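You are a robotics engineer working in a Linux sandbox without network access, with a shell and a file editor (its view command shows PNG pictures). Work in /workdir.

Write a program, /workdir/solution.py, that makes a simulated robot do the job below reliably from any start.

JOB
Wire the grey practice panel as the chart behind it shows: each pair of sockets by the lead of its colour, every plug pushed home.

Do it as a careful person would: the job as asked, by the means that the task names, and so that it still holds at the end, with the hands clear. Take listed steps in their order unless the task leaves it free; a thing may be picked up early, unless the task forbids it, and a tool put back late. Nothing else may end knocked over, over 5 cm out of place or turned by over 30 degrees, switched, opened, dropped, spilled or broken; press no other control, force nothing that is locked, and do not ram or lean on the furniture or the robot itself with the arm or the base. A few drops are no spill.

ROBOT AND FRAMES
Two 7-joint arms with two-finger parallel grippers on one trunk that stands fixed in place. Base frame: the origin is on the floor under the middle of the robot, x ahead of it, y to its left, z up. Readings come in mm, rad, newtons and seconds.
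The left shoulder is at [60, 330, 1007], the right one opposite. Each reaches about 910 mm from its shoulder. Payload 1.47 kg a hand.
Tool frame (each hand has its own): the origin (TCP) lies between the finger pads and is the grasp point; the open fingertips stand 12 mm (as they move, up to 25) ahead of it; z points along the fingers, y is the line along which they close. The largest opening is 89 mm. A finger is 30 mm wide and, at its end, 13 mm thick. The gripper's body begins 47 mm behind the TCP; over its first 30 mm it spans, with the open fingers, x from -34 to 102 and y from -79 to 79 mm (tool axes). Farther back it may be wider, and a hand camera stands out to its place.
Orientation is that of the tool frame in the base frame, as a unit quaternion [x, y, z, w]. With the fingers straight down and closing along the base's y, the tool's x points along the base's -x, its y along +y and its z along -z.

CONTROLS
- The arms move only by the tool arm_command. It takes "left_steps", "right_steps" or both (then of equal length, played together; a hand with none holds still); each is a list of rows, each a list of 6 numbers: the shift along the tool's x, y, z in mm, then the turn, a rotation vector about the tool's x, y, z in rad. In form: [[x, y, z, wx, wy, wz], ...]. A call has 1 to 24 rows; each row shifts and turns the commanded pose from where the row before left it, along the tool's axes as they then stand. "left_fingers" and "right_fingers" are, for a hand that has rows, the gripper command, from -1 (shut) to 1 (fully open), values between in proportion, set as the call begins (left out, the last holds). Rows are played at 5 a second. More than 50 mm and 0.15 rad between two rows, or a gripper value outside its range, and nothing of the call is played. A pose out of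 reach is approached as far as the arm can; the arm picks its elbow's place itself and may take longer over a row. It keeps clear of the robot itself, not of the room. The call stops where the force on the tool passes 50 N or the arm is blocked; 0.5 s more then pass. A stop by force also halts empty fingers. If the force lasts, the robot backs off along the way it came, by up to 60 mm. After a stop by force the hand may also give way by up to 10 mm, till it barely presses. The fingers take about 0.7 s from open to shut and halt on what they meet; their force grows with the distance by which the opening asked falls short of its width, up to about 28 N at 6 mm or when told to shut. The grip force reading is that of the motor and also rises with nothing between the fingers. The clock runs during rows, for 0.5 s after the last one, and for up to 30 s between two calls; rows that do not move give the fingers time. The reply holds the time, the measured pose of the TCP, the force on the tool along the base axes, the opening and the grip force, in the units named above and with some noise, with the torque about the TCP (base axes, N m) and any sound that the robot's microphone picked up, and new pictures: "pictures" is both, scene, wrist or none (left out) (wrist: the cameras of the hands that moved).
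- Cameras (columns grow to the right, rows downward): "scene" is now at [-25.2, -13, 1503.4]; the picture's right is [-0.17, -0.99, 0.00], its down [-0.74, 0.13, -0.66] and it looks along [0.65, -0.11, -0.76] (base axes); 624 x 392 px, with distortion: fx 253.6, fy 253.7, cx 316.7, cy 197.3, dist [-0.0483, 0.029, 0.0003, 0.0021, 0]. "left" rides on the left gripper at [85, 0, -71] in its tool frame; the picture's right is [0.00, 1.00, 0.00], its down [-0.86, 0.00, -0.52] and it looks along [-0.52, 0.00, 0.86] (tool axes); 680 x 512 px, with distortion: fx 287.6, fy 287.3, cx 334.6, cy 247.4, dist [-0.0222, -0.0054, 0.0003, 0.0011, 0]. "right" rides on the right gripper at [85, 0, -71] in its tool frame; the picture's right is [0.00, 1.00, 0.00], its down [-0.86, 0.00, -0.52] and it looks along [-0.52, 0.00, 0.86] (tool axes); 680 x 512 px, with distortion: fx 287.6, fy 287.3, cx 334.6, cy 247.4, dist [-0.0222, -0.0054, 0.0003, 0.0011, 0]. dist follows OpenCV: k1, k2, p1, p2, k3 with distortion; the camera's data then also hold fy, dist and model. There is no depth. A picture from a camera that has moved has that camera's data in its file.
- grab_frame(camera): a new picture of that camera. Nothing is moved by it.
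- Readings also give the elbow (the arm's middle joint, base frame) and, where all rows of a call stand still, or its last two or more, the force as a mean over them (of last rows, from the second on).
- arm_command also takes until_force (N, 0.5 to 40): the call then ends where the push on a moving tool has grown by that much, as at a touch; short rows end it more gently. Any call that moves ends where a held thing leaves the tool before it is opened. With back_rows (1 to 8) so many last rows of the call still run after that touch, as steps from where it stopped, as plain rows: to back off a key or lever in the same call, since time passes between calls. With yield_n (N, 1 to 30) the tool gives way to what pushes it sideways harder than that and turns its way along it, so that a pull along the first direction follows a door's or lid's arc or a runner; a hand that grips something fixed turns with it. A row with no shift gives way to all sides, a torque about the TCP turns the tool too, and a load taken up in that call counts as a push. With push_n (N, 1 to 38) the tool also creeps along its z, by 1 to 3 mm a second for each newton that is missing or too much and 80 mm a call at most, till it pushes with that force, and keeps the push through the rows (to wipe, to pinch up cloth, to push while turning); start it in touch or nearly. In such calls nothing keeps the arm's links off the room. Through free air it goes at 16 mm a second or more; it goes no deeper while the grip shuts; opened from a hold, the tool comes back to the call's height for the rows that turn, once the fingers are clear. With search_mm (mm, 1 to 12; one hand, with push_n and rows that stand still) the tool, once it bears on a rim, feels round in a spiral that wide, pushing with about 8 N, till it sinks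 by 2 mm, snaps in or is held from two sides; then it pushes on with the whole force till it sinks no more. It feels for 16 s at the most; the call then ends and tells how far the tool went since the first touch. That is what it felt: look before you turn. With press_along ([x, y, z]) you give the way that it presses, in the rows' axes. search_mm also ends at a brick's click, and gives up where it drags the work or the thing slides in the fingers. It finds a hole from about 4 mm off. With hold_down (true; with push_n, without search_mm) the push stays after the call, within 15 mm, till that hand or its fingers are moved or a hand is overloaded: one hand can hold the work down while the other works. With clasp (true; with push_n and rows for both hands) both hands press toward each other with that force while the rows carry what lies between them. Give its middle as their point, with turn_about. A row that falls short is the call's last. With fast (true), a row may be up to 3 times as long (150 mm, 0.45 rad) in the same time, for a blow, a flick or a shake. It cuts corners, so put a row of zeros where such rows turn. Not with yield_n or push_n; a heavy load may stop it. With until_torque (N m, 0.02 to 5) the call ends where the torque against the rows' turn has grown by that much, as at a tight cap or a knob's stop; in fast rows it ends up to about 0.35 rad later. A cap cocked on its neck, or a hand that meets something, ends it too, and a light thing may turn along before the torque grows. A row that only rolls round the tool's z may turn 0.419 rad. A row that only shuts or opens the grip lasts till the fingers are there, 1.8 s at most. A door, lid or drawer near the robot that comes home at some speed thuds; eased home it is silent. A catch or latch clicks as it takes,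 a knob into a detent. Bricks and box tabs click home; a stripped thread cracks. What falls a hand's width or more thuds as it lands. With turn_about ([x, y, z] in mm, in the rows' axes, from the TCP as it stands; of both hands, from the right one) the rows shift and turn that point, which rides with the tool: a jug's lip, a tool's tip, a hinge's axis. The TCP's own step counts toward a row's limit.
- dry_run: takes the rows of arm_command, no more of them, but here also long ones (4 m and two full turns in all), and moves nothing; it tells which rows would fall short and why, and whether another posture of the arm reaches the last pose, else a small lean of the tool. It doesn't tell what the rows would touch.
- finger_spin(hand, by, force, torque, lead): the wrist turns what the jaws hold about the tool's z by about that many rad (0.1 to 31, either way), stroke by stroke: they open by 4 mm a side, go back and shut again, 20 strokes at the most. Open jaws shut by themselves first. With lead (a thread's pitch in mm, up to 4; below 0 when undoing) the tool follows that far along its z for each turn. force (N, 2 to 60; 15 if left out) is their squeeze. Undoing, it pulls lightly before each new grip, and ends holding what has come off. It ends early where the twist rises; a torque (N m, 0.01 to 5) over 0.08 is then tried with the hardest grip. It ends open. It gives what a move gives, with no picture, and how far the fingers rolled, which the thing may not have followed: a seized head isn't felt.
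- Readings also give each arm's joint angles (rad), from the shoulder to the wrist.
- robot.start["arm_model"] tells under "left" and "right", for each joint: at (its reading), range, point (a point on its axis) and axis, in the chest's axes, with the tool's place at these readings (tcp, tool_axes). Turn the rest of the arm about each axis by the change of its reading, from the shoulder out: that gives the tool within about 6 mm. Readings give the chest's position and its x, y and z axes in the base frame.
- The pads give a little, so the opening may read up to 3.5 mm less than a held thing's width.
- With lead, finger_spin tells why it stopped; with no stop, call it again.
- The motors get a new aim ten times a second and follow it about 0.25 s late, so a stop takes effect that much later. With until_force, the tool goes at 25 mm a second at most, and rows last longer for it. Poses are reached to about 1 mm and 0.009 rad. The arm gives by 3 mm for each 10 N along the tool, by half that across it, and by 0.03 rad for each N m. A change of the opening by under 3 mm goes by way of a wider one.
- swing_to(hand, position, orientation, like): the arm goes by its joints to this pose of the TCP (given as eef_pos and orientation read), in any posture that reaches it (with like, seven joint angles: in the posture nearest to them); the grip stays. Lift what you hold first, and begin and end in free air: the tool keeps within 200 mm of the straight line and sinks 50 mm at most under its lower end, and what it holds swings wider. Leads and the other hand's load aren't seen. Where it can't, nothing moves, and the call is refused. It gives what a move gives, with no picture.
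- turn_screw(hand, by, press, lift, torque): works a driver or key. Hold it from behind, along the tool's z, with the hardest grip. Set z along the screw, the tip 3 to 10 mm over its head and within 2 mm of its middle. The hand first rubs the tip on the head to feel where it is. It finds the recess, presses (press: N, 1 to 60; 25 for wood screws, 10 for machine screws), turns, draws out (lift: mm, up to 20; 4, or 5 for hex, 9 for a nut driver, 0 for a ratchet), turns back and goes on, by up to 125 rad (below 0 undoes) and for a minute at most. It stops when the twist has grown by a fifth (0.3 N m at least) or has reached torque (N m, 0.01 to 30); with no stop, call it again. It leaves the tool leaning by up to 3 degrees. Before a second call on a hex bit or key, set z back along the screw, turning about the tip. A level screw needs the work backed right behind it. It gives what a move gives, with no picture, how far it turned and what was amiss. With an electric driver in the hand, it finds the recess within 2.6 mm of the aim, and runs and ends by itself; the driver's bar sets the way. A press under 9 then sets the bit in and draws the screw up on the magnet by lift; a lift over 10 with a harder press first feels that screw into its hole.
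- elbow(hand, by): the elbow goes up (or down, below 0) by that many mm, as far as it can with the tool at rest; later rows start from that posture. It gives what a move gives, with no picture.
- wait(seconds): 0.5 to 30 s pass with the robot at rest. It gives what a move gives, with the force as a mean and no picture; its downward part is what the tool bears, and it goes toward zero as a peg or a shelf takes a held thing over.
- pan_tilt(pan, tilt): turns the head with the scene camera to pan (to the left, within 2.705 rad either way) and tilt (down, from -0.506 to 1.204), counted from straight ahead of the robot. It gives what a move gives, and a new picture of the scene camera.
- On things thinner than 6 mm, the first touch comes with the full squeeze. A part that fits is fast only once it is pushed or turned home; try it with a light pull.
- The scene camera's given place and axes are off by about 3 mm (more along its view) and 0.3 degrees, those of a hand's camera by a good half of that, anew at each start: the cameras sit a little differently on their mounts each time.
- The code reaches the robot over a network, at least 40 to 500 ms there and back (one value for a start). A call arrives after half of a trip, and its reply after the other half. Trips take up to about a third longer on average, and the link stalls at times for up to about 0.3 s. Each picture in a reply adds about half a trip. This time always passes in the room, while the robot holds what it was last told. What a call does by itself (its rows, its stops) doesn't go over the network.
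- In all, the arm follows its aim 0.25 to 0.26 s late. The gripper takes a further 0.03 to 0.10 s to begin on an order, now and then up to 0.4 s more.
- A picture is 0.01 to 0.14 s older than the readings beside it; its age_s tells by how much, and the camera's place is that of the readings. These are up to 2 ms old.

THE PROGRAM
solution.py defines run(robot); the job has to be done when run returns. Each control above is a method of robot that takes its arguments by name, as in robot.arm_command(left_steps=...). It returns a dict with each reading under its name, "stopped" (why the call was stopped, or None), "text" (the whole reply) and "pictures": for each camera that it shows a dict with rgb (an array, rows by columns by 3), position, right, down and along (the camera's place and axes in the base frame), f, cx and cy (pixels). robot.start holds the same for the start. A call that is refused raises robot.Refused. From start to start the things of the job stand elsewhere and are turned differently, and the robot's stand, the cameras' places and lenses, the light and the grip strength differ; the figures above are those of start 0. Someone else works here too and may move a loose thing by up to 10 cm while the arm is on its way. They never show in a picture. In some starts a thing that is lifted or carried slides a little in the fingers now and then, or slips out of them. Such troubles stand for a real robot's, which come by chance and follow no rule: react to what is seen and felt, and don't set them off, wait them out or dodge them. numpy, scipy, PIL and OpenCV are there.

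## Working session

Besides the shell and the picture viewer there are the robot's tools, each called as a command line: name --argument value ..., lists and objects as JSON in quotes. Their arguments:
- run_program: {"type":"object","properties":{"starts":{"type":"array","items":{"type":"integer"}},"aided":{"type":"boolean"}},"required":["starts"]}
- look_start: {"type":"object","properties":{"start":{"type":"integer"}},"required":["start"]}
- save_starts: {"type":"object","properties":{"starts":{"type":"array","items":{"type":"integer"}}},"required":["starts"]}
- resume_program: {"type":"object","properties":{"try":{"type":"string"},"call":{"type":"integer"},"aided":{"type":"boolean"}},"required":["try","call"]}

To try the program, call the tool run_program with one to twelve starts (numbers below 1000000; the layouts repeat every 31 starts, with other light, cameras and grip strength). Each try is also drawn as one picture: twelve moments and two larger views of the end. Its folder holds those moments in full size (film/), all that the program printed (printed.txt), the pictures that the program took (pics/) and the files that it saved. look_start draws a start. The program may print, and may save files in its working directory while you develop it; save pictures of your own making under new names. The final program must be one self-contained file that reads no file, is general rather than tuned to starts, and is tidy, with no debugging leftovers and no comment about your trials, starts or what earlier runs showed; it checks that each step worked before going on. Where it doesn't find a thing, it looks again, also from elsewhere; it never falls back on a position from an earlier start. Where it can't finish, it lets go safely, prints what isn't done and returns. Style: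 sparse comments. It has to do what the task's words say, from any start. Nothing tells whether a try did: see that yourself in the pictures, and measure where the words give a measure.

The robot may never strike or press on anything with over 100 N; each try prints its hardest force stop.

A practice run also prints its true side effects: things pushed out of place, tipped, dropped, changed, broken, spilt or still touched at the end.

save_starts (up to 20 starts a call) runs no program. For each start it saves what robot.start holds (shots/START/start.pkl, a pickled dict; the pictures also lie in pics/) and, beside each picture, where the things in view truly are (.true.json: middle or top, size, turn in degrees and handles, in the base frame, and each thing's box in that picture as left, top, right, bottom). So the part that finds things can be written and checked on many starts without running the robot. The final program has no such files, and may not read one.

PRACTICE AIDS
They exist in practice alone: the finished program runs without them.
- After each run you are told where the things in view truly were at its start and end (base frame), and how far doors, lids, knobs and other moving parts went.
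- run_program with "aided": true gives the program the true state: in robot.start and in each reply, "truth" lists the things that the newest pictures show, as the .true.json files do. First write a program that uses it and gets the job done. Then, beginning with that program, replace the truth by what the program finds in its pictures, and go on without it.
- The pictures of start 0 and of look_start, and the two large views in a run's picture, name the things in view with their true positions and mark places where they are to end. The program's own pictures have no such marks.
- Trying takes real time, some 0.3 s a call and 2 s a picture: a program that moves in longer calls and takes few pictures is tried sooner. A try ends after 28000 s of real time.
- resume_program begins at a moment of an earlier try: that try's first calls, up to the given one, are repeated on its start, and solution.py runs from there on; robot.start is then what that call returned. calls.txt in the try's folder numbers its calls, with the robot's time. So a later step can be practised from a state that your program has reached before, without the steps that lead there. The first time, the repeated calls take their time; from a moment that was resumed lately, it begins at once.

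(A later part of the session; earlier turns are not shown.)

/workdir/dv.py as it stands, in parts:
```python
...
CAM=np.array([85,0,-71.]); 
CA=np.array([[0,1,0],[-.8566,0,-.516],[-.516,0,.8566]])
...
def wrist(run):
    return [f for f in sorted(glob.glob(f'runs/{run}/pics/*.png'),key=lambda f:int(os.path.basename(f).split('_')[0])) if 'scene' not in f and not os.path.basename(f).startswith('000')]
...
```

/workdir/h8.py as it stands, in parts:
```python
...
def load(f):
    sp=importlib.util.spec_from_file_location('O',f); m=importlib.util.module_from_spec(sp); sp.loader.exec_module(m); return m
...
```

```bash
cd /workdir && sed -n 1320,1630p solution.py
```

```text
            path += [*move.route, seat.at_height(CARRY + 25), seat.shifted(8 * self.panel.axes[0])]
        return hand.reaches(*path)

    def work(self):
        looks = itertools.cycle([(170, 65), (-170, 65), (0, 0), (170, -60), (-170, -60), (0, 110)])
        idle = 0
        self.survey(0)
        for _ in range(60):
            if not self.open_ends():
                if not self.unchecked or idle > 2:
                    return
                idle += 1
                self.survey(np.clip(self.scene.across(self.panel.socket(min(self.unchecked))), -100, 100)
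                            + 45 * (idle - 2), 0)
                continue
            proud = [socket for _, socket in self.open_ends() if socket in self.scene.seated
                     and self.pushed.count(socket) < 4]
            if proud:
                self.push_again(proud[0])
                self.unchecked = set(SOCKETS)
                self.survey(0, 0)
                continue
            if hindrance := self.in_the_way():
                self.unplug(hindrance)
                self.survey(0)
                continue
            self.order = self.queue()
            if not self.order:
                raise Unfinished('not every plug would go home')
            move = next((move for move in self.moves()[:12] if self.feasible(move)), None)
            if move is None or (idle < 2 and not self.scene.loose[self.order[0]]):
                idle += 1
                if idle > 12:
                    raise Unfinished('no way to take the remaining plugs was found')
                self.bench.margin = 15 if idle <= 6 else 130
                self.survey(*next(looks))
                continue
            idle = 0
            aside = self.carry_out(move)
            self.unchecked = set(SOCKETS)
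            self.survey(np.clip(aside / 2, -110, 110), 65 if self.open_ends() else 0)
        raise Unfinished('too many tries')

    def carry_out(self, move):
        """Makes a move; tells how far aside the next plug is to be looked for."""
        hand, k, scene = move.hand, move.grip.colour, self.scene
        grip = self.look_closer(move)
        done = grip is not None and self.take(grip)
        if done:
            reach = float((grip.target - hand.pose.point) @ hand.axes[:, 2])
            if move.direct and 11.5 < hand.read('grip_width') < 14.2:
                done = self.plug_in(grip, move, reach)
            else:
                done = self.lay_aside(grip, move.socket, reach)
                self.shifted.append(move.socket)
        if not done:
            self.failures.append((k, (grip or move.grip).target))
        last = hand.pose.point
        self.let_go()
        if move.socket not in self.snapped:
            return scene.across(last)
        if move.route:
            return scene.across(move.route[-2].point)
        return next((scene.across(plug.centre) for later in self.order if later != k
                     for plug in scene.loose[later]), 0)

    def look_closer(self, move):
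        """The grip as planned again with a view from above it; None if the lead is no longer there."""
        hand, grip, views = move.hand, move.grip, list(self.scene.views)
        k = grip.colour
        for _ in range(2):
            above = Pose([*grip.pose.point[:2], max(CARRY, grip.pose.point[2] + 70)], grip.pose.yaw)
            hand.move(above.at_height(max(above.point[2], TABLE + 190)), rest=0, opening=OPEN)
            hand.unwind()
            views.append(hand.look_from(above, OPEN))
            views[-1].hide_tapes(self.bench.tapes)
            self.scene = Scene(views, self.panel, self.bench, self.wiring, self.snapped)
            if grip.plug:
                grips = [grip_on(self.scene, plug) for plug in self.scene.loose[k] if plug.shows_in(views[-1])]
            else:
                grips = [new for plug in self.scene.loose[k] or [None] for new in cable_grips(self.scene, k, plug)]
            grips = [new for new in grips if np.linalg.norm(new.target - grip.target) < 20 and new.cost < 9]
            if not grips:
                return None
            new = min(grips, key=lambda new: new.cost + np.linalg.norm(new.target - grip.target) / 20
                      + abs(wrap(new.pose.yaw - grip.pose.yaw)) / 90)
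            turn = wrap(new.pose.yaw - grip.pose.yaw)
            if new.cost > max(grip.cost + .6, 1.3):
                return None
            grip = new.turn_to(grip.pose.yaw + turn)
            if abs(turn) < 12:
                return grip
            if not hand.reaches(grip.entry, grip.pose):
                return None
        return None

    def take(self, grip):
        hand = self.hand
        above = grip.entry.at_height(hand.pose.point[2])
        ready = grip.entry.at_height(max(grip.entry.point[2], grip.pose.point[2] + 17))
        if not (hand.move(above, ready, rest=0, until_force=LIGHT) and hand.settle(ready, until_force=LIGHT)):
            return False
        hand.move(grip.entry, grip.over, grip.pose, step=10, rest=0, until_force=LIGHT)
        if hand.off(grip.pose) < 4:
            width = hand.grip(SHUT)
            if (4 < width < 14.6) if grip.plug else (.8 < width < 6):
                return True
            hand.grip(OPEN)
        if np.linalg.norm((hand.pose.point - grip.entry.point)[:2]) > 4:
            hand.move(hand.pose.at_height(grip.over.point[2]), grip.entry, rest=0, until_force=LIGHT)
        return False

    def carry(self, grip, *path):
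        """Draws the held lead out and along the path. Where it catches, it is brought back."""
        hand = self.hand
        height = max(CARRY, grip.pose.point[2] + 40)
        lifted = Pose([*grip.exit.point[:2], height], grip.exit.yaw)
        clear = lifted.shifted(-max(self.panel.local(lifted.point)[0] + 60, 0) * self.panel.axes[0])
        force = min(PULL + sum(k == grip.colour for k, _ in self.failures) / 2, 7)
        hand.move(hand.pose.shifted(2.5 * UP), rest=0)
        start = [pose.at_height(max(pose.point[2], hand.pose.point[2])) for pose in (grip.over, grip.exit)]
        if all(self.pull(pose, force) or self.pull(pose, force) for pose in [*start, lifted, clear, *path]):
            return True
        if self.holds():
            here = hand.pose
            if np.linalg.norm((here.point - grip.exit.point)[:2]) > 6 and here.point[2] > height - 45:
                level = max(height, here.point[2])
                hand.move(*(pose.at_height(level) for pose in (here, clear, lifted)), rest=0, until_force=PULL + 3)
            hand.move(Pose([*hand.pose.point[:2], grip.pose.point[2]], hand.pose.yaw, grip.pose.pitch),
                      rest=0, until_force=LIGHT)
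        return False

    def pull(self, pose, force):
        hand = self.hand
        there = hand.off(pose) < 2.5 and abs(pose.yaw - hand.pose.yaw) < 5
        return self.holds() and (there or hand.move(pose, rest=0, until_force=force)) and self.holds()

    def holds(self):
        return self.hand.read('grip_width') > .8

    def spot_for(self, grip, socket, reach):
        hands = [self.hand, self.nearest(self.seat(socket).point)]
        yaw = None if grip.plug else self.hand.pose.yaw
        spot = free_spot(self.scene, grip, hands, socket, yaw)
        return spot.at_height(TABLE + max(TIP + 1, reach + (BARREL if grip.plug else CABLE)))

    def lay_aside(self, grip, socket, reach):
        spot = self.spot_for(grip, socket, reach)
        if not self.carry(grip, spot.at_height(CARRY)):
            return False
        self.hand.move(spot, rest=0, until_force=LIGHT)
        return True

    def plug_in(self, grip, move, reach):
        hand, socket = self.hand, move.socket
        near = self.seat(socket, reach).shifted(-23 * self.panel.axes[0])
        way = way_to_socket(self.scene, grip.colour, near, self.stuck.count(socket) % 2)
        if not self.carry(grip, *move.route, way[0]):
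            return False
        if hand.move(*way[1:], until_force=PULL) and self.holds():
            hand.settle(near, until_force=PULL)
            if hand.off(near) < 6 and self.find_hole(socket, reach):
                return True
        self.missed.append(socket)
        if self.holds():
            spot = self.spot_for(grip, socket, reach)
            way_out = way[::-1] if hand.off(near) < 20 else way[1::-1] if hand.off(way[0]) > 30 else []
            hand.move(*way_out, spot.at_height(CARRY), rest=0, until_force=PULL + 3)
            hand.move(hand.pose.at_height(spot.point[2]), rest=0, until_force=LIGHT)
        return False

    def line_up(self, socket, reach):
        """The hand's pose with the held plug home; None if the plug sits badly or the panel has moved."""
        hand, panel = self.hand, self.panel
        hand.play(np.zeros((1, 6)))
        view = hand.look()
        hold = held_plug(view, hand.pose.point + hand.axes @ [-BACK, 0, reach], hand.axes)
        seen, agreeing = fit_panel([view], panel, lift=20)
        moved = (seen.socket(socket) - panel.socket(socket)) * [1, 1, 0] * (agreeing > 15)
        if hold is None or np.linalg.norm(moved) > (6 if agreeing > 25 else 9):
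            return None
        slip, aside, rise = hold
        pitch = np.clip(-rise, -6 * (hand.distance(hand.pose.point) < 660), 6) * (abs(rise) > 3)
        pin = tool_axes(panel.heading, pitch) @ [-BACK - slip - PIN, aside * (agreeing > 15), reach - rise]
        return Pose(panel.socket(socket) + moved + [PIN - HOME, 0, AIM] @ panel.axes - pin, panel.heading, pitch)

    def short_of(self, home):
        return float((home.point - self.hand.pose.point) @ self.panel.axes[0])

    def push(self, socket, line, home, force):
        """Pushes along a line into a socket; tells whether the plug was heard to snap home."""
        hand, ahead = self.hand, self.panel.axes[0]
        goal = line.shifted(ahead * ((home.point - line.point) @ ahead + 12))
        reply = hand.play(hand.rows([goal], 2, 6.5), until_force=force)
        if 'snap' in reply['text'] and self.short_of(home) < 8:
            self.heard.add(socket)
            self.snapped.add(socket)
        return socket in self.snapped

    def find_hole(self, socket, reach):
        """Tries the pin at its socket's middle, then round it; tells whether it went in."""
        hand = self.hand
        for left, up in HOPS[socket[0]]:
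            home = self.line_up(socket, reach)
            if home is None:
                break
            line = start = home.shifted([-23, left, up] @ self.panel.axes)
            hand.settle(line, until_force=PULL)
            if hand.off(line) > 5:
                continue
            for force in PUSHES:
                if self.push(socket, line, home, force):
                    return True
                if self.short_of(home) > 12 or not (home := self.line_up(socket, reach)) or self.short_of(home) > 9.5:
                    break
                if force == PUSHES[-1]:
                    self.stuck.append(socket)
                    hand.move(start, step=5, rest=0)
                    return False

                # The plug has jammed askew; let go, it straightens in its socket.
                hand.grip(OPEN - 3)
                if hand.grip(SHUT) < 11:
                    return False
                line = hand.pose
            hand.move(start, step=5, rest=0)
        return False

    def take_seated(self, socket):
        """Takes hold of a plug that stands in its socket; gives the grip, or None."""
        ahead, plug = self.panel.axes[0], self.scene.seated[socket]
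        plug.centre = self.panel.socket(socket) - (HOME + 1 + max(self.scene.gap(socket), 0)) * ahead
        grip = Grip(self.scene, plug.colour, plug.centre - BACK * ahead, self.panel.heading, 0, plug)
        hand = self.use(self.nearest(grip.pose.point))
        hand.move(grip.entry.at_height(TABLE + 190), rest=0, opening=OPEN)
        return grip if self.take(grip) else None

    def push_again(self, socket):
        if self.take_seated(socket):
            self.push(socket, self.hand.pose, self.seat(socket), PUSHES[min(self.pushed.count(socket), 2)])
        self.pushed.append(socket)
        self.let_go()

    def in_the_way(self):
        """The upper socket of a finished lead that hangs before a socket which has been missed three times."""
        scene, ahead = self.scene, self.panel.axes[0]
        for socket in set(self.missed) - set(scene.seated):
            path = Plug(None, self.panel.socket(socket) - HOME * ahead, ahead)
            gaps = [(path.distance(scene.leads[k]).min(initial=99), self.wiring[k][1]) for k in scene.finished()]
            if self.missed.count(socket) > 2 and min(gaps, default=[99])[0] < 25:
                return min(gaps)[1]
        return None

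    def unplug(self, socket):
        """Draws a plug and lays it down; its lead is then finished last."""
        self.missed.clear()
        if grip := self.take_seated(socket):
            hand = self.hand
            reach = hand.pose.point[2] - grip.target[2]
            grip.over = grip.exit = hand.pose.shifted(-25 * self.panel.axes[0])
            hand.move(grip.exit, step=3, rest=0, until_force=PUSHES[1])
            if hand.off(grip.exit) < 6 and self.holds():
                self.heard.discard(socket)
                self.snapped.discard(socket)
                self.put_off.add(self.scene.seated.pop(socket).colour)
                self.lay_aside(grip, socket, reach)
        self.let_go()

    def come_free(self):
        """Opens the fingers and lifts them; where a cable clings, gives way to it and tries wider and from beside."""
        hand = self.hand
        start = hand.pose
        for n in range(12):
            drag = np.multiply(hand.read('ft_force'), [1, 1, 0])
            if n and np.linalg.norm(drag) > 1.5:
                hand.move(hand.pose.shifted(15 * unit(drag)), rest=0, until_force=LIGHT)
                start = hand.pose.at_height(start.point[2])
            if abs(OPEN + 8 * (n % 7) - hand.read('grip_width')) > 3:
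                hand.grip(OPEN + 8 * (n % 7))
            if n:
                beside = start.shifted(15 * direction(start.yaw + 90 + 90 * n))
                hand.move(start.shifted(5 * UP), beside, rest=0, until_force=LIGHT)
            if hand.move(*hand.way_up(), rest=0, until_force=LIGHT + min(n / 2, 3)) and hand.grip(SHUT) < .8:
                return True
        hand.grip(OPEN)
        return False

    def let_go(self):
        if not self.come_free():
            raise Unfinished('a cable clings to the fingers')

    def finish(self):
        hand = self.hand
        if (hand.pose.point[2] > TABLE + 180 and not self.holds()) or self.come_free():
            hand.park()


def run(robot):
    job = Job(robot)
    try:
        job.set_up()
        job.work()
        print('All ten plugs are home.')
    except Exception as trouble:
        left = [f'{COLOURS[k]} in {("lower", "upper")[row]} socket {col + 1}' for k, (row, col) in job.open_ends()]
        print(f'Stopped: {trouble}. Not done: {", ".join(left) or "all leads"}.')
    job.finish()
```

run_program --starts '[134,135,136,137,138,139,140,141,142]'

```text
start 134: the program ran to its end; ended at 924 s after 362 calls; force stops 0; side effects: none; picture: runs/033_start134/film.png
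truly, at the start (base frame, mm): blue lead middle [599.0, 239.0, 743.0]; blue plug middle [698.0, 247.0, 746.0], turned -96.0 degrees; blue plug middle [695.0, 212.0, 746.0], turned -96.0 degrees; red lead middle [424.0, 48.0, 743.0]; red plug middle [518.0, 82.0, 746.0], turned -80.0 degrees; red plug middle [524.0, 48.0, 746.0], turned -80.0 degrees; yellow lead middle [464.0, -22.0, 743.0]; yellow plug middle [562.0, -2.0, 746.0], turned -89.0 degrees; yellow plug middle [563.0, -37.0, 746.0], turned -89.0 degrees; orange lead middle [416.0, -68.0, 743.0]; orange plug middle [515.0, -75.0, 746.0], turned -105.0 degrees; orange plug middle [507.0, -109.0, 746.0], turned -105.0 degrees; green lead middle [395.0, -197.0, 743.0]; green plug middle [487.0, -158.0, 746.0], turned -77.0 degrees; green plug middle [494.0, -192.0, 746.0], turned -77.0 degrees; brass spacer middle [428.0, 315.0, 749.0], turned -90.0 degrees
truly, at the end (base frame, mm): blue lead middle [562.0, -77.0, 794.0]; blue plug middle [601.0, -142.0, 770.0], turned -90.0 degrees; blue plug middle [666.0, -76.0, 836.0], turned 90.0 degrees; red lead middle [567.0, 33.0, 783.0]; red plug middle [665.0, -10.0, 836.0], turned 90.0 degrees; red plug middle [600.0, 122.0, 770.0], turned -90.0 degrees; yellow lead middle [568.0, -55.0, 783.0]; yellow plug middle [600.0, 56.0, 770.0], turned -90.0 degrees; yellow plug middle [666.0, -142.0, 836.0], turned -90.0 degrees; orange lead middle [563.0, 34.0, 787.0]; orange plug middle [665.0, 122.0, 836.0], turned -90.0 degrees; orange plug middle [601.0, -76.0, 770.0], turned -90.0 degrees; green lead middle [549.0, 49.0, 808.0]; green plug middle [600.0, -10.0, 770.0], turned -90.0 degrees; green plug middle [665.0, 56.0, 836.0], turned 90.0 degrees; brass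 spacer middle [428.0, 370.0, 749.0], turned -90.0 degrees
All ten plugs are home.

start 135: the program ran to its end; ended at 804 s after 344 calls; force stops 0; side effects: none; picture: runs/033_start135/film.png
truly, at the start (base frame, mm): blue lead middle [378.0, 165.0, 743.0]; blue plug middle [478.0, 169.0, 746.0], turned -97.0 degrees; blue plug middle [474.0, 134.0, 746.0], turned -97.0 degrees; red lead middle [361.0, 88.0, 743.0]; red plug middle [460.0, 70.0, 746.0], turned -110.0 degrees; red plug middle [448.0, 37.0, 746.0], turned -110.0 degrees; yellow lead middle [393.0, -30.0, 743.0]; yellow plug middle [490.0, -8.0, 746.0], turned -88.0 degrees; yellow plug middle [492.0, -43.0, 746.0], turned -88.0 degrees; orange lead middle [400.0, -112.0, 743.0]; orange plug middle [497.0, -88.0, 746.0], turned -86.0 degrees; orange plug middle [499.0, -123.0, 746.0], turned -86.0 degrees; green lead middle [394.0, -181.0, 743.0]; green plug middle [494.0, -180.0, 746.0], turned -100.0 degrees; green plug middle [488.0, -215.0, 746.0], turned -100.0 degrees; track bed middle [428.0, -455.0, 779.0], turned -90.0 degrees
truly, at the end (base frame, mm): blue lead middle [509.0, -50.0, 792.0]; blue plug middle [550.0, -119.0, 770.0], turned -89.0 degrees; blue plug middle [614.0, -52.0, 836.0], turned 91.0 degrees; red lead middle [508.0, 62.0, 775.0]; red plug middle [546.0, 145.0, 770.0], turned -89.0 degrees; red plug middle [613.0, 14.0, 836.0], turned -89.0 degrees; yellow lead middle [515.0, -31.0, 784.0]; yellow plug middle [547.0, 79.0, 770.0], turned -89.0 degrees; yellow plug middle [615.0, -118.0, 836.0], turned -89.0 degrees; orange lead middle [512.0, 58.0, 786.0]; orange plug middle [611.0, 146.0, 836.0], turned -89.0 degrees; orange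 plug middle [549.0, -53.0, 770.0], turned -90.0 degrees; green lead middle [497.0, 72.0, 808.0]; green plug middle [548.0, 13.0, 770.0], turned -89.0 degrees; green plug middle [612.0, 80.0, 836.0], turned 91.0 degrees; brass spacer middle [378.0, 370.0, 749.0], turned -90.0 degrees
All ten plugs are home.

start 136: the program ran to its end; ended at 1097 s after 413 calls; force stops 0; side effects: none; picture: runs/033_start136/film.png
truly, at the start (base frame, mm): blue lead middle [440.0, 26.0, 743.0]; blue plug middle [536.0, 53.0, 746.0], turned -84.0 degrees; blue plug middle [539.0, 18.0, 746.0], turned -84.0 degrees; red lead middle [420.0, -75.0, 743.0]; red plug middle [508.0, -27.0, 746.0], turned -71.0 degrees; red plug middle [519.0, -60.0, 746.0], turned -71.0 degrees; yellow lead middle [475.0, -132.0, 743.0]; yellow plug middle [575.0, -120.0, 746.0], turned -93.0 degrees; yellow plug middle [573.0, -155.0, 746.0], turned -93.0 degrees; orange lead middle [545.0, -282.0, 743.0]; orange plug middle [632.0, -292.0, 746.0], turned -87.0 degrees; orange plug middle [634.0, -327.0, 746.0], turned -87.0 degrees; green lead middle [455.0, -335.0, 743.0]; green plug middle [550.0, -302.0, 746.0], turned -81.0 degrees; green plug middle [555.0, -337.0, 746.0], turned -81.0 degrees; brass spacer middle [428.0, 215.0, 749.0], turned -90.0 degrees
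truly, at the end (base frame, mm): blue lead middle [589.0, -192.0, 809.0]; blue plug middle [622.0, -214.0, 770.0], turned -89.0 degrees; blue plug middle [686.0, -147.0, 836.0], turned 90.0 degrees; red lead middle [585.0, -47.0, 778.0]; red plug middle [617.0, 50.0, 770.0], turned -89.0 degrees; red plug middle [684.0, -81.0, 836.0], turned -89.0 degrees; yellow lead middle [585.0, -128.0, 793.0]; yellow plug middle [687.0, -213.0, 836.0], turned 91.0 degrees; yellow plug middle [618.0, -16.0, 770.0], turned -89.0 degrees; orange lead middle [586.0, -33.0, 785.0]; orange plug middle [682.0, 51.0, 836.0], turned -89.0 degrees; orange plug middle [621.0, -148.0, 770.0], turned -89.0 degrees; green lead middle [570.0, -24.0, 810.0]; green plug middle [619.0, -82.0, 770.0], turned -89.0 degrees; green plug middle [683.0, -15.0, 836.0], turned 91.0 degrees; camera foot middle [468.0, 385.0, 773.0], turned -90.0 degrees
All ten plugs are home.

start 137: the program ran to its end; ended at 931 s after 408 calls; force stops 0; side effects: none; picture: runs/033_start137/film.png
truly, at the start (base frame, mm): blue lead middle [497.0, 121.0, 743.0]; blue plug middle [596.0, 135.0, 746.0], turned -92.0 degrees; blue plug middle [594.0, 100.0, 746.0], turned -92.0 degrees; red lead middle [461.0, -31.0, 743.0]; red plug middle [561.0, -26.0, 746.0], turned -97.0 degrees; red plug middle [557.0, -61.0, 746.0], turned -97.0 degrees; yellow lead middle [431.0, -106.0, 743.0]; yellow plug middle [531.0, -102.0, 746.0], turned -98.0 degrees; yellow plug middle [527.0, -137.0, 746.0], turned -98.0 degrees; orange lead middle [440.0, -179.0, 743.0]; orange plug middle [540.0, -177.0, 746.0], turned -99.0 degrees; orange plug middle [535.0, -211.0, 746.0], turned -99.0 degrees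; green lead middle [463.0, -345.0, 743.0]; green plug middle [551.0, -297.0, 746.0], turned -72.0 degrees; green plug middle [562.0, -330.0, 746.0], turned -72.0 degrees; brass spacer middle [428.0, 215.0, 749.0], turned -90.0 degrees
truly, at the end (base frame, mm): blue lead middle [569.0, -240.0, 792.0]; blue plug middle [675.0, -204.0, 836.0], turned -87.0 degrees; blue plug middle [612.0, -272.0, 770.0], turned -88.0 degrees; red lead middle [564.0, -91.0, 777.0]; red plug middle [602.0, -8.0, 770.0], turned -88.0 degrees; red plug middle [672.0, -138.0, 836.0], turned -88.0 degrees; yellow lead middle [577.0, -186.0, 782.0]; yellow plug middle [605.0, -74.0, 770.0], turned -87.0 degrees; yellow plug middle [677.0, -269.0, 836.0], turned -88.0 degrees; orange lead middle [568.0, -97.0, 788.0]; orange plug middle [667.0, -6.0, 836.0], turned -87.0 degrees; orange plug middle [610.0, -206.0, 770.0], turned -88.0 degrees; green lead middle [589.0, -79.0, 795.0]; green plug middle [607.0, -140.0, 770.0], turned -88.0 degrees; green plug middle [669.0, -72.0, 836.0], turned 92.0 degrees; camera foot middle [468.0, 385.0, 773.0], turned -90.0 degrees
All ten plugs are home.

start 138: the program ran to its end; ended at 918 s after 373 calls; force stops 0; side effects: none; picture: runs/033_start138/film.png
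truly, at the start (base frame, mm): blue lead middle [504.0, 306.0, 743.0]; blue plug middle [604.0, 310.0, 746.0], turned -98.0 degrees; blue plug middle [599.0, 275.0, 746.0], turned -98.0 degrees; red lead middle [467.0, 149.0, 743.0]; red plug middle [556.0, 195.0, 746.0], turned -73.0 degrees; red plug middle [567.0, 161.0, 746.0], turned -73.0 degrees; yellow lead middle [448.0, 87.0, 744.0]; yellow plug middle [548.0, 105.0, 747.0], turned -87.0 degrees; yellow plug middle [544.0, 72.0, 747.0], turned -87.0 degrees; orange lead middle [413.0, 56.0, 743.0]; orange plug middle [510.0, 32.0, 747.0], turned -112.0 degrees; orange plug middle [495.0, 0.0, 746.0], turned -117.0 degrees; green lead middle [485.0, -150.0, 743.0]; green plug middle [576.0, -108.0, 746.0], turned -75.0 degrees; green plug middle [584.0, -142.0, 746.0], turned -75.0 degrees; track bed middle [478.0, -355.0, 779.0], turned -90.0 degrees
truly, at the end (base frame, mm): blue lead middle [577.0, -62.0, 794.0]; blue plug middle [685.0, -33.0, 836.0], turned -90.0 degrees; blue plug middle [620.0, -98.0, 770.0], turned -90.0 degrees; red lead middle [578.0, 87.0, 778.0]; red plug middle [622.0, 166.0, 770.0], turned -90.0 degrees; red plug middle [686.0, 34.0, 836.0], turned -90.0 degrees; yellow lead middle [586.0, -9.0, 784.0]; yellow plug middle [621.0, 100.0, 770.0], turned -90.0 degrees; yellow plug middle [685.0, -98.0, 836.0], turned -91.0 degrees; orange lead middle [592.0, 80.0, 781.0]; orange plug middle [620.0, -32.0, 770.0], turned -91.0 degrees; orange plug middle [687.0, 166.0, 836.0], turned 90.0 degrees; green lead middle [570.0, 93.0, 808.0]; green plug middle [621.0, 34.0, 770.0], turned -90.0 degrees; green plug middle [686.0, 100.0, 836.0], turned 89.0 degrees; brass spacer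 middle [428.0, 415.0, 749.0], turned -90.0 degrees
All ten plugs are home.

start 139: the program ran to its end; ended at 826 s after 354 calls; force stops 0; side effects: none; picture: runs/033_start139/film.png
truly, at the start (base frame, mm): blue lead middle [399.0, 219.0, 743.0]; blue plug middle [498.0, 209.0, 746.0], turned -106.0 degrees; blue plug middle [489.0, 175.0, 746.0], turned -106.0 degrees; red lead middle [448.0, 107.0, 743.0]; red plug middle [547.0, 125.0, 746.0], turned -87.0 degrees; red plug middle [547.0, 90.0, 746.0], turned -92.0 degrees; yellow lead middle [421.0, 69.0, 744.0]; yellow plug middle [513.0, 33.0, 746.0], turned -118.0 degrees; yellow plug middle [501.0, 11.0, 746.0], turned -116.0 degrees; orange lead middle [425.0, -42.0, 743.0]; orange plug middle [525.0, -40.0, 746.0], turned -99.0 degrees; orange plug middle [519.0, -75.0, 746.0], turned -99.0 degrees; green lead middle [558.0, -169.0, 743.0]; green plug middle [648.0, -213.0, 746.0], turned -126.0 degrees; green plug middle [627.0, -241.0, 746.0], turned -126.0 degrees; brass spacer middle [428.0, 365.0, 749.0], turned -90.0 degrees
truly, at the end (base frame, mm): blue lead middle [567.0, -18.0, 796.0]; blue plug middle [614.0, -84.0, 770.0], turned -86.0 degrees; blue plug middle [673.0, -13.0, 836.0], turned 95.0 degrees; red lead middle [560.0, 95.0, 776.0]; red plug middle [593.0, 179.0, 770.0], turned -85.0 degrees; red plug middle [668.0, 53.0, 836.0], turned -86.0 degrees; yellow lead middle [579.0, 1.0, 779.0]; yellow plug middle [598.0, 114.0, 770.0], turned -85.0 degrees; yellow plug middle [679.0, -79.0, 836.0], turned -86.0 degrees; orange lead middle [567.0, 90.0, 781.0]; orange plug middle [658.0, 184.0, 836.0], turned -85.0 degrees; orange plug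 middle [609.0, -18.0, 770.0], turned -86.0 degrees; green lead middle [554.0, 94.0, 781.0]; green plug middle [604.0, 48.0, 770.0], turned -86.0 degrees; green plug middle [663.0, 119.0, 836.0], turned -86.0 degrees; brass spacer middle [428.0, 365.0, 749.0], turned -90.0 degrees
All ten plugs are home.

start 140: the program ran to its end; ended at 923 s after 354 calls; force stops 0; side effects: none; picture: runs/033_start140/film.png
truly, at the start (base frame, mm): blue lead middle [384.0, 240.0, 743.0]; blue plug middle [477.0, 276.0, 746.0], turned -79.0 degrees; blue plug middle [484.0, 242.0, 746.0], turned -79.0 degrees; red lead middle [389.0, 162.0, 743.0]; red plug middle [488.0, 178.0, 746.0], turned -91.0 degrees; red plug middle [488.0, 143.0, 746.0], turned -91.0 degrees; yellow lead middle [392.0, 59.0, 743.0]; yellow plug middle [487.0, 91.0, 746.0], turned -82.0 degrees; yellow plug middle [492.0, 56.0, 746.0], turned -82.0 degrees; orange lead middle [367.0, -3.0, 743.0]; orange plug middle [466.0, 11.0, 746.0], turned -93.0 degrees; orange plug middle [465.0, -24.0, 746.0], turned -93.0 degrees; green lead middle [433.0, -179.0, 743.0]; green plug middle [505.0, -109.0, 746.0], turned -56.0 degrees; green plug middle [524.0, -138.0, 746.0], turned -56.0 degrees; practice panel middle [634.0, 92.0, 807.0], turned -94.0 degrees
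truly, at the end (base frame, mm): blue lead middle [503.0, 29.0, 783.0]; blue plug middle [617.0, 27.0, 836.0], turned -94.0 degrees; blue plug middle [547.0, -34.0, 770.0], turned -94.0 degrees; red lead middle [522.0, 146.0, 781.0]; red plug middle [621.0, 93.0, 836.0], turned 86.0 degrees; red plug middle [566.0, 229.0, 770.0], turned -94.0 degrees; yellow lead middle [519.0, 57.0, 786.0]; yellow plug middle [561.0, 163.0, 770.0], turned -94.0 degrees; yellow plug middle [612.0, -39.0, 836.0], turned -94.0 degrees; orange lead middle [527.0, 145.0, 790.0]; orange plug middle [552.0, 32.0, 770.0], turned -94.0 degrees; orange plug middle [631.0, 225.0, 836.0], turned 86.0 degrees; green lead middle [511.0, 160.0, 808.0]; green plug middle [557.0, 98.0, 770.0], turned -94.0 degrees; green plug middle [626.0, 159.0, 836.0], turned 86.0 degrees; brass spacer middle [378.0, 415.0, 749.0], turned -90.0 degrees
All ten plugs are home.

start 141: the program ran to its end; ended at 4596 s after 1531 calls; force stops 0; side effects: none; picture: runs/033_start141/film.png
truly, at the start (base frame, mm): blue lead middle [348.0, 199.0, 743.0]; blue plug middle [434.0, 248.0, 746.0], turned -70.0 degrees; blue plug middle [446.0, 215.0, 746.0], turned -70.0 degrees; red lead middle [409.0, 158.0, 743.0]; red plug middle [508.0, 176.0, 746.0], turned -90.0 degrees; red plug middle [508.0, 141.0, 746.0], turned -90.0 degrees; yellow lead middle [406.0, 89.0, 743.0]; yellow plug middle [506.0, 85.0, 746.0], turned -102.0 degrees; yellow plug middle [499.0, 51.0, 746.0], turned -102.0 degrees; orange lead middle [409.0, -20.0, 743.0]; orange plug middle [507.0, 0.0, 746.0], turned -89.0 degrees; orange plug middle [508.0, -35.0, 746.0], turned -89.0 degrees; green lead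 middle [467.0, -190.0, 743.0]; green plug middle [550.0, -135.0, 746.0], turned -66.0 degrees; green plug middle [565.0, -166.0, 746.0], turned -66.0 degrees; brass spacer middle [378.0, 415.0, 749.0], turned -90.0 degrees
truly, at the end (base frame, mm): blue lead middle [507.0, 36.0, 805.0]; blue plug middle [552.0, -30.0, 770.0], turned -95.0 degrees; blue plug middle [623.0, 30.0, 836.0], turned 85.0 degrees; red lead middle [494.0, 179.0, 755.0]; red plug middle [576.0, 233.0, 770.0], turned -95.0 degrees; red plug middle [469.0, 185.0, 747.0], turned -107.0 degrees; yellow lead middle [531.0, 59.0, 781.0]; yellow plug middle [616.0, -36.0, 836.0], turned 85.0 degrees; yellow plug middle [570.0, 167.0, 770.0], turned -95.0 degrees; orange lead middle [537.0, 147.0, 786.0]; orange plug middle [641.0, 227.0, 836.0], turned -95.0 degrees; orange plug middle [558.0, 36.0, 770.0], turned -96.0 degrees; green lead middle [429.0, 83.0, 750.0]; green plug middle [437.0, 134.0, 747.0], turned 92.0 degrees; green plug middle [564.0, 101.0, 770.0], turned -95.0 degrees; brass spacer middle [378.0, 415.0, 749.0], turned -90.0 degrees
Stopped: too many tries. Not done: red in upper socket 3, green in upper socket 2.

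start 142: the program ran to its end; ended at 942 s after 390 calls; force stops 0; side effects: none; picture: runs/033_start142/film.png
truly, at the start (base frame, mm): blue lead middle [447.0, 214.0, 743.0]; blue plug middle [547.0, 214.0, 746.0], turned -100.0 degrees; blue plug middle [541.0, 179.0, 746.0], turned -100.0 degrees; red lead middle [445.0, 66.0, 743.0]; red plug middle [525.0, 127.0, 746.0], turned -62.0 degrees; red plug middle [541.0, 96.0, 746.0], turned -62.0 degrees; yellow lead middle [440.0, -10.0, 744.0]; yellow plug middle [533.0, 35.0, 746.0], turned -69.0 degrees; yellow plug middle [535.0, 4.0, 746.0], turned -72.0 degrees; orange lead middle [467.0, -51.0, 743.0]; orange plug middle [566.0, -43.0, 746.0], turned -92.0 degrees; orange plug middle [563.0, -74.0, 746.0], turned -97.0 degrees; green lead middle [610.0, -251.0, 743.0]; green plug middle [687.0, -196.0, 746.0], turned -53.0 degrees; green plug middle [708.0, -223.0, 746.0], turned -53.0 degrees; brass spacer middle [428.0, 365.0, 749.0], turned -90.0 degrees
truly, at the end (base frame, mm): blue lead middle [570.0, 0.0, 790.0]; blue plug middle [607.0, -71.0, 770.0], turned -93.0 degrees; blue plug middle [675.0, -7.0, 836.0], turned 87.0 degrees; red lead middle [577.0, 113.0, 774.0]; red plug middle [619.0, 193.0, 770.0], turned -92.0 degrees; red plug middle [678.0, 58.0, 836.0], turned -93.0 degrees; yellow lead middle [582.0, 17.0, 782.0]; yellow plug middle [672.0, -73.0, 836.0], turned 87.0 degrees; yellow plug middle [616.0, 127.0, 770.0], turned -92.0 degrees; orange lead middle [583.0, 107.0, 781.0]; orange plug middle [684.0, 190.0, 836.0], turned -92.0 degrees; orange plug middle [610.0, -4.0, 770.0], turned -93.0 degrees; green lead middle [572.0, 118.0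, 777.0]; green plug middle [613.0, 61.0, 770.0], turned -93.0 degrees; green plug middle [681.0, 124.0, 836.0], turned -93.0 degrees; brass spacer middle [428.0, 365.0, 749.0], turned -90.0 degrees
All ten plugs are home.
```

```bash
cd /workdir && cat crop.py && ls runs/032_start132/pics | head -8 && ls runs/032_start132/pics | wc -l && cat runs/032_start132/pics/$(ls runs/032_start132/pics | grep json | sed -n 20p)
```

```text
import sys
from dv import *
# crop.py cols scale x0 x1 y0 y1 run:p ...
cols,sc=int(sys.argv[1]),float(sys.argv[2]); x0,x1,y0,y1=map(int,sys.argv[3:7]); ims=[];names=[]
for a in sys.argv[7:]:
    r,p=a.split(':'); b,s=r.split('_'); im=loadpic(wrist(f'{b}_start{s}')[int(p)-1])['rgb'][::-1,::-1]; ims.append(im[y0:y1,x0:x1].copy()); names.append(a)
sheet(ims,cols,sc,flip=False,names=names)
000_left.json
000_left.png
000_right.json
000_right.png
000_scene.json
000_scene.png
005_right.json
005_right.png
214
{"position": [318.3, 204.0, 1007.0], "right": [0.0084, 0.9999, -0.0005], "down": [0.6937, -0.0056, 0.7203], "along": [0.7202, -0.0063, -0.6937], "f": 287.6, "cx": 334.6, "cy": 247.4, "fy": 287.3, "dist": [-0.0222, -0.0054, 0.0003, 0.0011, 0], "model": "radial", "age_s": 0.088}
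```

View /workdir/runs/033_start141/film.png

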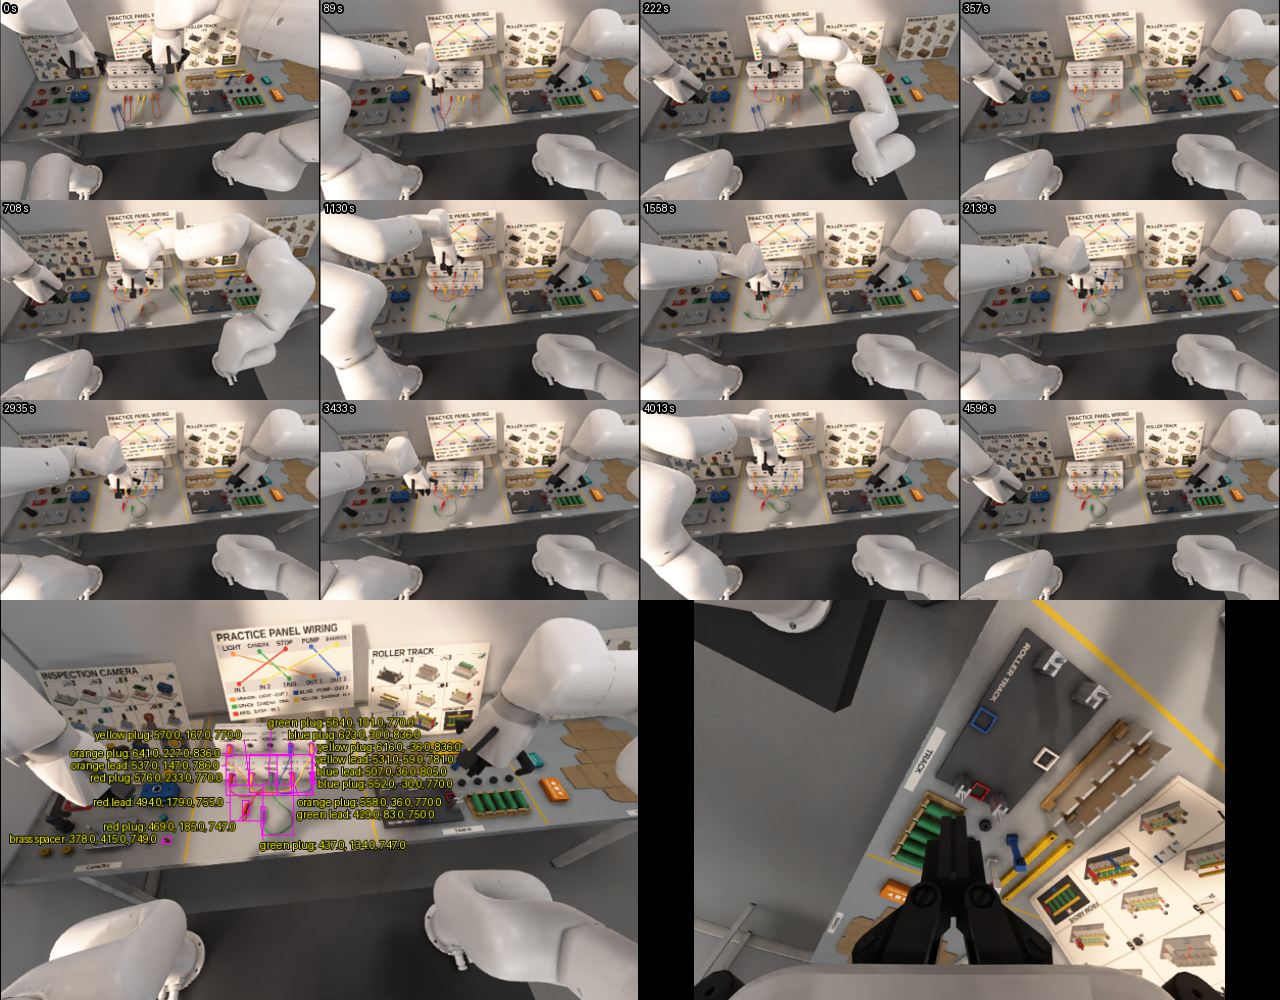

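```bash
cd /workdir && cat dv.py && cat rp.py | head -60 && python3 - <<'EOF'
import glob,json,numpy as np,os
fs=sorted(glob.glob('runs/033_start141/pics/*.json'),key=lambda f:int(os.path.basename(f).split('_')[0]))
print(len(fs))
EOF
```

```text
import json,glob,os,pickle,cv2,numpy as np
CAM=np.array([85,0,-71.]); 
CA=np.array([[0,1,0],[-.8566,0,-.516],[-.516,0,.8566]])
def loadpic(f):
    f=f[:-4] if f.endswith('.png') else f
    c=json.load(open(f+'.json')); c['rgb']=cv2.imread(f+'.png')[:,:,::-1].copy(); return c
def mkview(M,f,opening=0):
    c=loadpic(f); A=np.array([c['right'],c['down'],c['along']]); R=A.T@CA
    v=M.View(c,np.array(c['position'])-R@CAM,R,opening); v.raw=c['rgb']; return v
PAL=np.array([[255,0,0],[255,128,0],[255,255,0],[0,255,0],[60,60,255]],np.uint8)
def labimg(v):
    o=(v.raw*0.8).astype(np.uint8); m=v.label>=0; o[m]=PAL[v.label[m]]
    e=cv2.morphologyEx(v.hidden.astype(np.uint8),cv2.MORPH_GRADIENT,np.ones((2,2),np.uint8))>0; o[e]=(0,255,255)
    return o
def sheet(ims,cols,sc,out='v/a.png',flip=True,names=None):
    ims=[cv2.resize(i[::-1,::-1] if flip else i,None,fx=sc,fy=sc,interpolation=cv2.INTER_AREA if sc<1 else cv2.INTER_CUBIC) for i in ims]
    if names:
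        for i,n in zip(ims,names): cv2.putText(i,n,(3,14),0,0.5,(255,0,255),1)
    while len(ims)%cols: ims.append(np.zeros_like(ims[0]))
    cv2.imwrite(out,np.vstack([np.hstack(ims[k:k+cols]) for k in range(0,len(ims),cols)])[:,:,::-1])
def survey(s):
    return sorted(glob.glob(f'runs/008_start{s}/pics/*.png'))[3:]
def wrist(run):
    return [f for f in sorted(glob.glob(f'runs/{run}/pics/*.png'),key=lambda f:int(os.path.basename(f).split('_')[0])) if 'scene' not in f and not os.path.basename(f).startswith('000')]
def calls(run): return pickle.load(open(f'runs/{run}/log.pkl','rb'))
def drawplugs(v,plugs,im=None):
    im=v.raw.copy() if im is None else im
    for g in plugs:
        uv=v.project(g.at(np.array([-29.,-18,14,29])))[0]
        P=[tuple(int(round(x)) for x in p) for p in uv]
        cv2.line(im,P[0],P[3],(255,255,255),1); cv2.circle(im,P[3],2,(255,0,255),-1); cv2.circle(im,P[2],1,(0,0,0),-1); cv2.circle(im,P[1],1,(0,0,0),-1)
    return im
def mapimg(M,panel,clouds,plugs=(),extra=None,sc=1.5):
    W,H=int(700*sc),int(420*sc); im=np.full((H+int(150*sc),W,3),40,np.uint8)
    def px(P):
        q=panel.local(np.array(P,float)); return (int((350-q[1])*sc),int((130-q[0])*sc))
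    def pz(P):
        q=panel.local(np.array(P,float)); return (int((350-q[1])*sc),H+int((145-q[2])*sc))
    for x0,x1 in((0,65),(65,130)): cv2.rectangle(im,px(panel.world([x0,180,0])),px(panel.world([x1,-180,0])),(150,150,150),1)
    cv2.line(im,(0,H+int(145*sc)),(W,H+int(145*sc)),(150,150,150),1)
    for k,c in enumerate(clouds):
        for P in c:
            col=tuple(int(v) for v in PAL[k])
            cv2.circle(im,px(P),1 if P[2]<747 else 2,col,-1); cv2.circle(im,pz(P),1,col,-1)
    for g in plugs:
        cv2.line(im,px(g.at(-29.)),px(g.at(29.)),(255,255,255),1); cv2.circle(im,px(g.at(29.)),3,(255,0,255),-1)
        cv2.putText(im,'%.2f'%g.score,px(g.at(40.)),0,.4,(255,255,255),1)
    if extra: extra(im,px)
    return im
import importlib.util,sys,os,subprocess
from dv import *
def load():
    src=''.join(open(p).read() for p in ['p1_vis.py','p2_arm.py','p3_plan.py','p4_job.py'])+open('devlib.py').read()
    open('/tmp/M.py','w').write(src)
    sp=importlib.util.spec_from_file_location('M','/tmp/M.py'); M=importlib.util.module_from_spec(sp); sp.loader.exec_module(M); return M
M=load()
class Run:
    def __init__(s,name):
        s.name=name; s.calls,s.keep=calls(name); s.pics=wrist(name); s.scenes=[k for k in s.keep if k[0]=='scene']
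        s.grabs=[i for i,c in enumerate(s.calls) if c[0]=='grab_frame']
    def readings(s,n):
        r=dict(s.keep[0][3])
        for c in s.calls[:n]: r.update(c[2])
        return r
    def view(s,p,rec=None):
        "p: 1-based picture number"
        rec=rec or s.scenes[0][3]; i=s.grabs[p-1]; side=s.calls[i][1]['camera']; r=s.readings(i)
        c=loadpic(s.pics[p-1]); R=M.Rotation.from_quat(r[side+'_orientation']).as_matrix()
        v=M.View(c,np.array(r[side+'_eef_pos'],float),R,max(r[side+'_grip_width'],0),rec['mounts'][side]); v.raw=c['rgb']; v.side=side
        v.hide_tapes(rec['tapes']); return v
    def rec(s,p): return min(s.scenes,key=lambda k:abs(k[2]-p))
    def truth(s,n):
        for c in s.calls[:n][::-1]:
            if c[2].get('truth'): return c[2]['truth']
    def job(s,p,extra=0):
        _,n,p,rec=s.rec(p)
        class Rb: start=s.readings(n)
        j=M.Job(Rb); j.panel=M.Panel(*rec['panel']); j.bench=M.Bench(M.Panel(*rec['front']),rec['tapes']); j.wiring=rec['wiring']; j.snapped=set(rec['snapped'])
        j.views=[s.view(q,rec) for q in range(p-2,p+1+extra)]
        j.hand=[h for h in j.hands if h.side==j.views[0].side][0]
        j.scene=M.Scene(j.views,j.panel,j.bench,j.wiring,j.snapped); j.n=n
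        return j
def show(j,out='v/a.png',sc=1.0):
    a=np.hstack([cv2.resize(drawplugs(v,j.scene.plugs)[::-1,::-1],None,fx=sc,fy=sc)[:,:,:] for v in j.views[:2]])
    m=mapimg(M,j.panel,[j.scene.leads[k] for k in range(5)],j.scene.plugs,sc=.9)
    b=cv2.resize(drawplugs(j.views[-1],j.scene.plugs)[::-1,::-1],None,fx=sc,fy=sc)
    m=cv2.resize(m,(b.shape[1],b.shape[0]))
    cv2.imwrite(out,np.vstack([a,np.hstack([b,m])])[:,:,::-1])
if __name__=='__main__':
    r=Run(sys.argv[1]); j=r.job(int(sys.argv[2]),int(sys.argv[3]) if len(sys.argv)>3 else 0); show(j)
    for ps in j.scene.loose.values():
        for p in ps:
            g=M.grip_on(j.scene,p); print(M.COLOURS[p.colour],j.panel.local(p.centre).round(1),'h%.0f t%.0f s%.2f cost %.2f'%(p.heading,p.tilt,p.score,g.cost))
    for m in j.moves()[:6]: print('%.2f'%m.cost,M.COLOURS[m.grip.colour],m.hand.side,m.direct,bool(m.grip.plug),j.panel.local(m.grip.target).round(0))
299
```

```bash
cd /workdir && cat > ls141.py <<'EOF'
import sys
from dv import *
run=sys.argv[1]
fs=wrist(run)
for n,f in enumerate(fs,1):
    c=json.load(open(f[:-4]+'.json')); A=np.array([c['right'],c['down'],c['along']]); R=A.T@CA; t=np.array(c['position'])-R@CAM
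    if t[2]<875: print(n,os.path.basename(f)[:-4],t.round(0),end=' | ')
EOF
python3 ls141.py 033_start141; echo; ls runs/033_start141/pics | tail -3
```

```text
14 043_left [499. 177. 857.] | 15 068_left [544. 236. 789.] | 19 089_right [374.  63. 859.] | 20 103_right [597. 100. 859.] | 21 109_right [613.  98. 858.] | 25 130_left [486.  54. 857.] | 26 151_left [537. 172. 789.] | 30 170_right [380.  47. 859.] | 31 182_right [585. -31. 856.] | 32 189_right [599. -33. 854.] | 36 207_right [498. -33. 859.] | 37 225_right [524.  42. 791.] | 41 242_right [366. -98. 859.] | 45 263_right [413. 154. 858.] | 49 282_right [476. 119. 858.] | 56 322_left [423.  70. 858.] | 57 333_left [609. 231. 854.] | 61 349_left [426. 246. 857.] | 62 368_left [522. -26. 790.] | 66 383_left [390. 158. 858.] | 67 394_left [591.  33. 856.] | 71 410_left [ 541. -137.  856.] | 72 430_left [532. 107. 789.] | 76 446_left [427. 119. 857.] | 77 462_left [532. 105. 789.] | 87 511_left [417. 184. 856.] | 88 528_left [532. 105. 790.] | 95 567_left [375. 219. 857.] | 96 584_left [532. 105. 789.] | 97 589_left [531. 105. 792.] | 98 594_left [533. 107. 789.] | 99 599_left [530. 103. 795.] | 100 603_left [552. 103. 787.] | 104 620_left [411. 273. 857.] | 105 629_left [603. 164. 855.] | 109 644_left [424. 127. 858.] | 110 654_left [603. 165. 855.] | 114 669_left [437. 223. 858.] | 115 680_left [604. 165. 855.] | 119 695_left [425. 127. 857.] | 120 704_left [603. 165. 855.] | 124 720_left [436. 222. 858.] | 125 730_left [603. 165. 855.] | 129 745_left [386. 111. 857.] | 133 767_left [461. 278. 857.] | 134 776_left [603. 164. 856.] | 138 792_left [390. 113. 857.] | 139 796_left [381. 105. 856.] | 143 817_left [488. 286. 857.] | 144 827_left [602. 164. 855.] | 148 842_left [436. 237. 858.] | 149 853_left [604. 165. 855.]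 | 153 869_left [426. 133. 858.] | 154 879_left [604. 165. 855.] | 158 894_left [435. 236. 857.] | 159 903_left [604. 164. 855.] | 163 919_left [384. 126. 857.] | 167 939_left [483. 269. 857.] | 168 948_left [603. 165. 856.] | 172 964_left [389. 129. 857.] | 173 968_left [379. 120. 857.] | 177 989_left [489. 276. 858.] | 178 999_left [604. 164. 855.] | 182 1015_left [379. 123. 858.] | 186 1035_left [489. 273. 857.] | 187 1045_left [603. 164. 855.] | 191 1061_left [375. 119. 857.] | 195 1081_left [503. 284. 858.] | 196 1092_left [603. 165. 856.] | 200 1108_left [384. 127. 858.] | 204 1129_left [455. 257. 858.] | 208 1150_left [455. 135. 858.] | 209 1163_left [603. 165. 855.] | 213 1178_left [433. 234. 857.] | 214 1187_left [602. 165. 855.] | 218 1202_left [425. 130. 857.] | 219 1211_left [604. 165. 855.] | 223 1227_left [436. 237. 857.] | 224 1237_left [603. 164. 855.] | 228 1252_left [425. 133. 857.] | 229 1261_left [603. 164. 856.] | 233 1276_left [437. 237. 858.] | 234 1286_left [603. 165. 854.] | 238 1301_left [386. 126. 856.] | 242 1322_left [442. 102. 857.] | 243 1334_left [603. 166. 854.] | 247 1350_left [401. 220. 858.] | 251 1371_left [452. 131. 858.] | 252 1382_left [604. 165. 854.] | 256 1397_left [400. 218. 858.] | 260 1419_left [451. 134. 858.] | 261 1429_left [603. 165. 856.] | 265 1444_left [394. 212. 858.] | 269 1464_left [457. 144. 858.] | 270 1474_left [603. 165. 856.] | 274 1490_left [397. 217. 857.] | 278 1510_left [427. 149. 858.] | 279 1523_left [603. 165. 856.] | 283 1538_left [436. 237. 857.] | 284 1548_left [604. 165. 855.] | 288 1564_left [385. 123. 857.] | 292 1585_left [496. 277. 859.] | 293 1596_left [604. 164. 855.] | 
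989_left.png
999_left.json
999_left.png
```

```bash
cd /workdir && python3 crop.py 4 1.5 180 500 120 420 033_141:20 033_141:57 033_141:67 033_141:72 033_141:77 033_141:88 033_141:96 033_141:100 033_141:105 033_141:110 033_141:115 033_141:293
```

```text
(no output)
```

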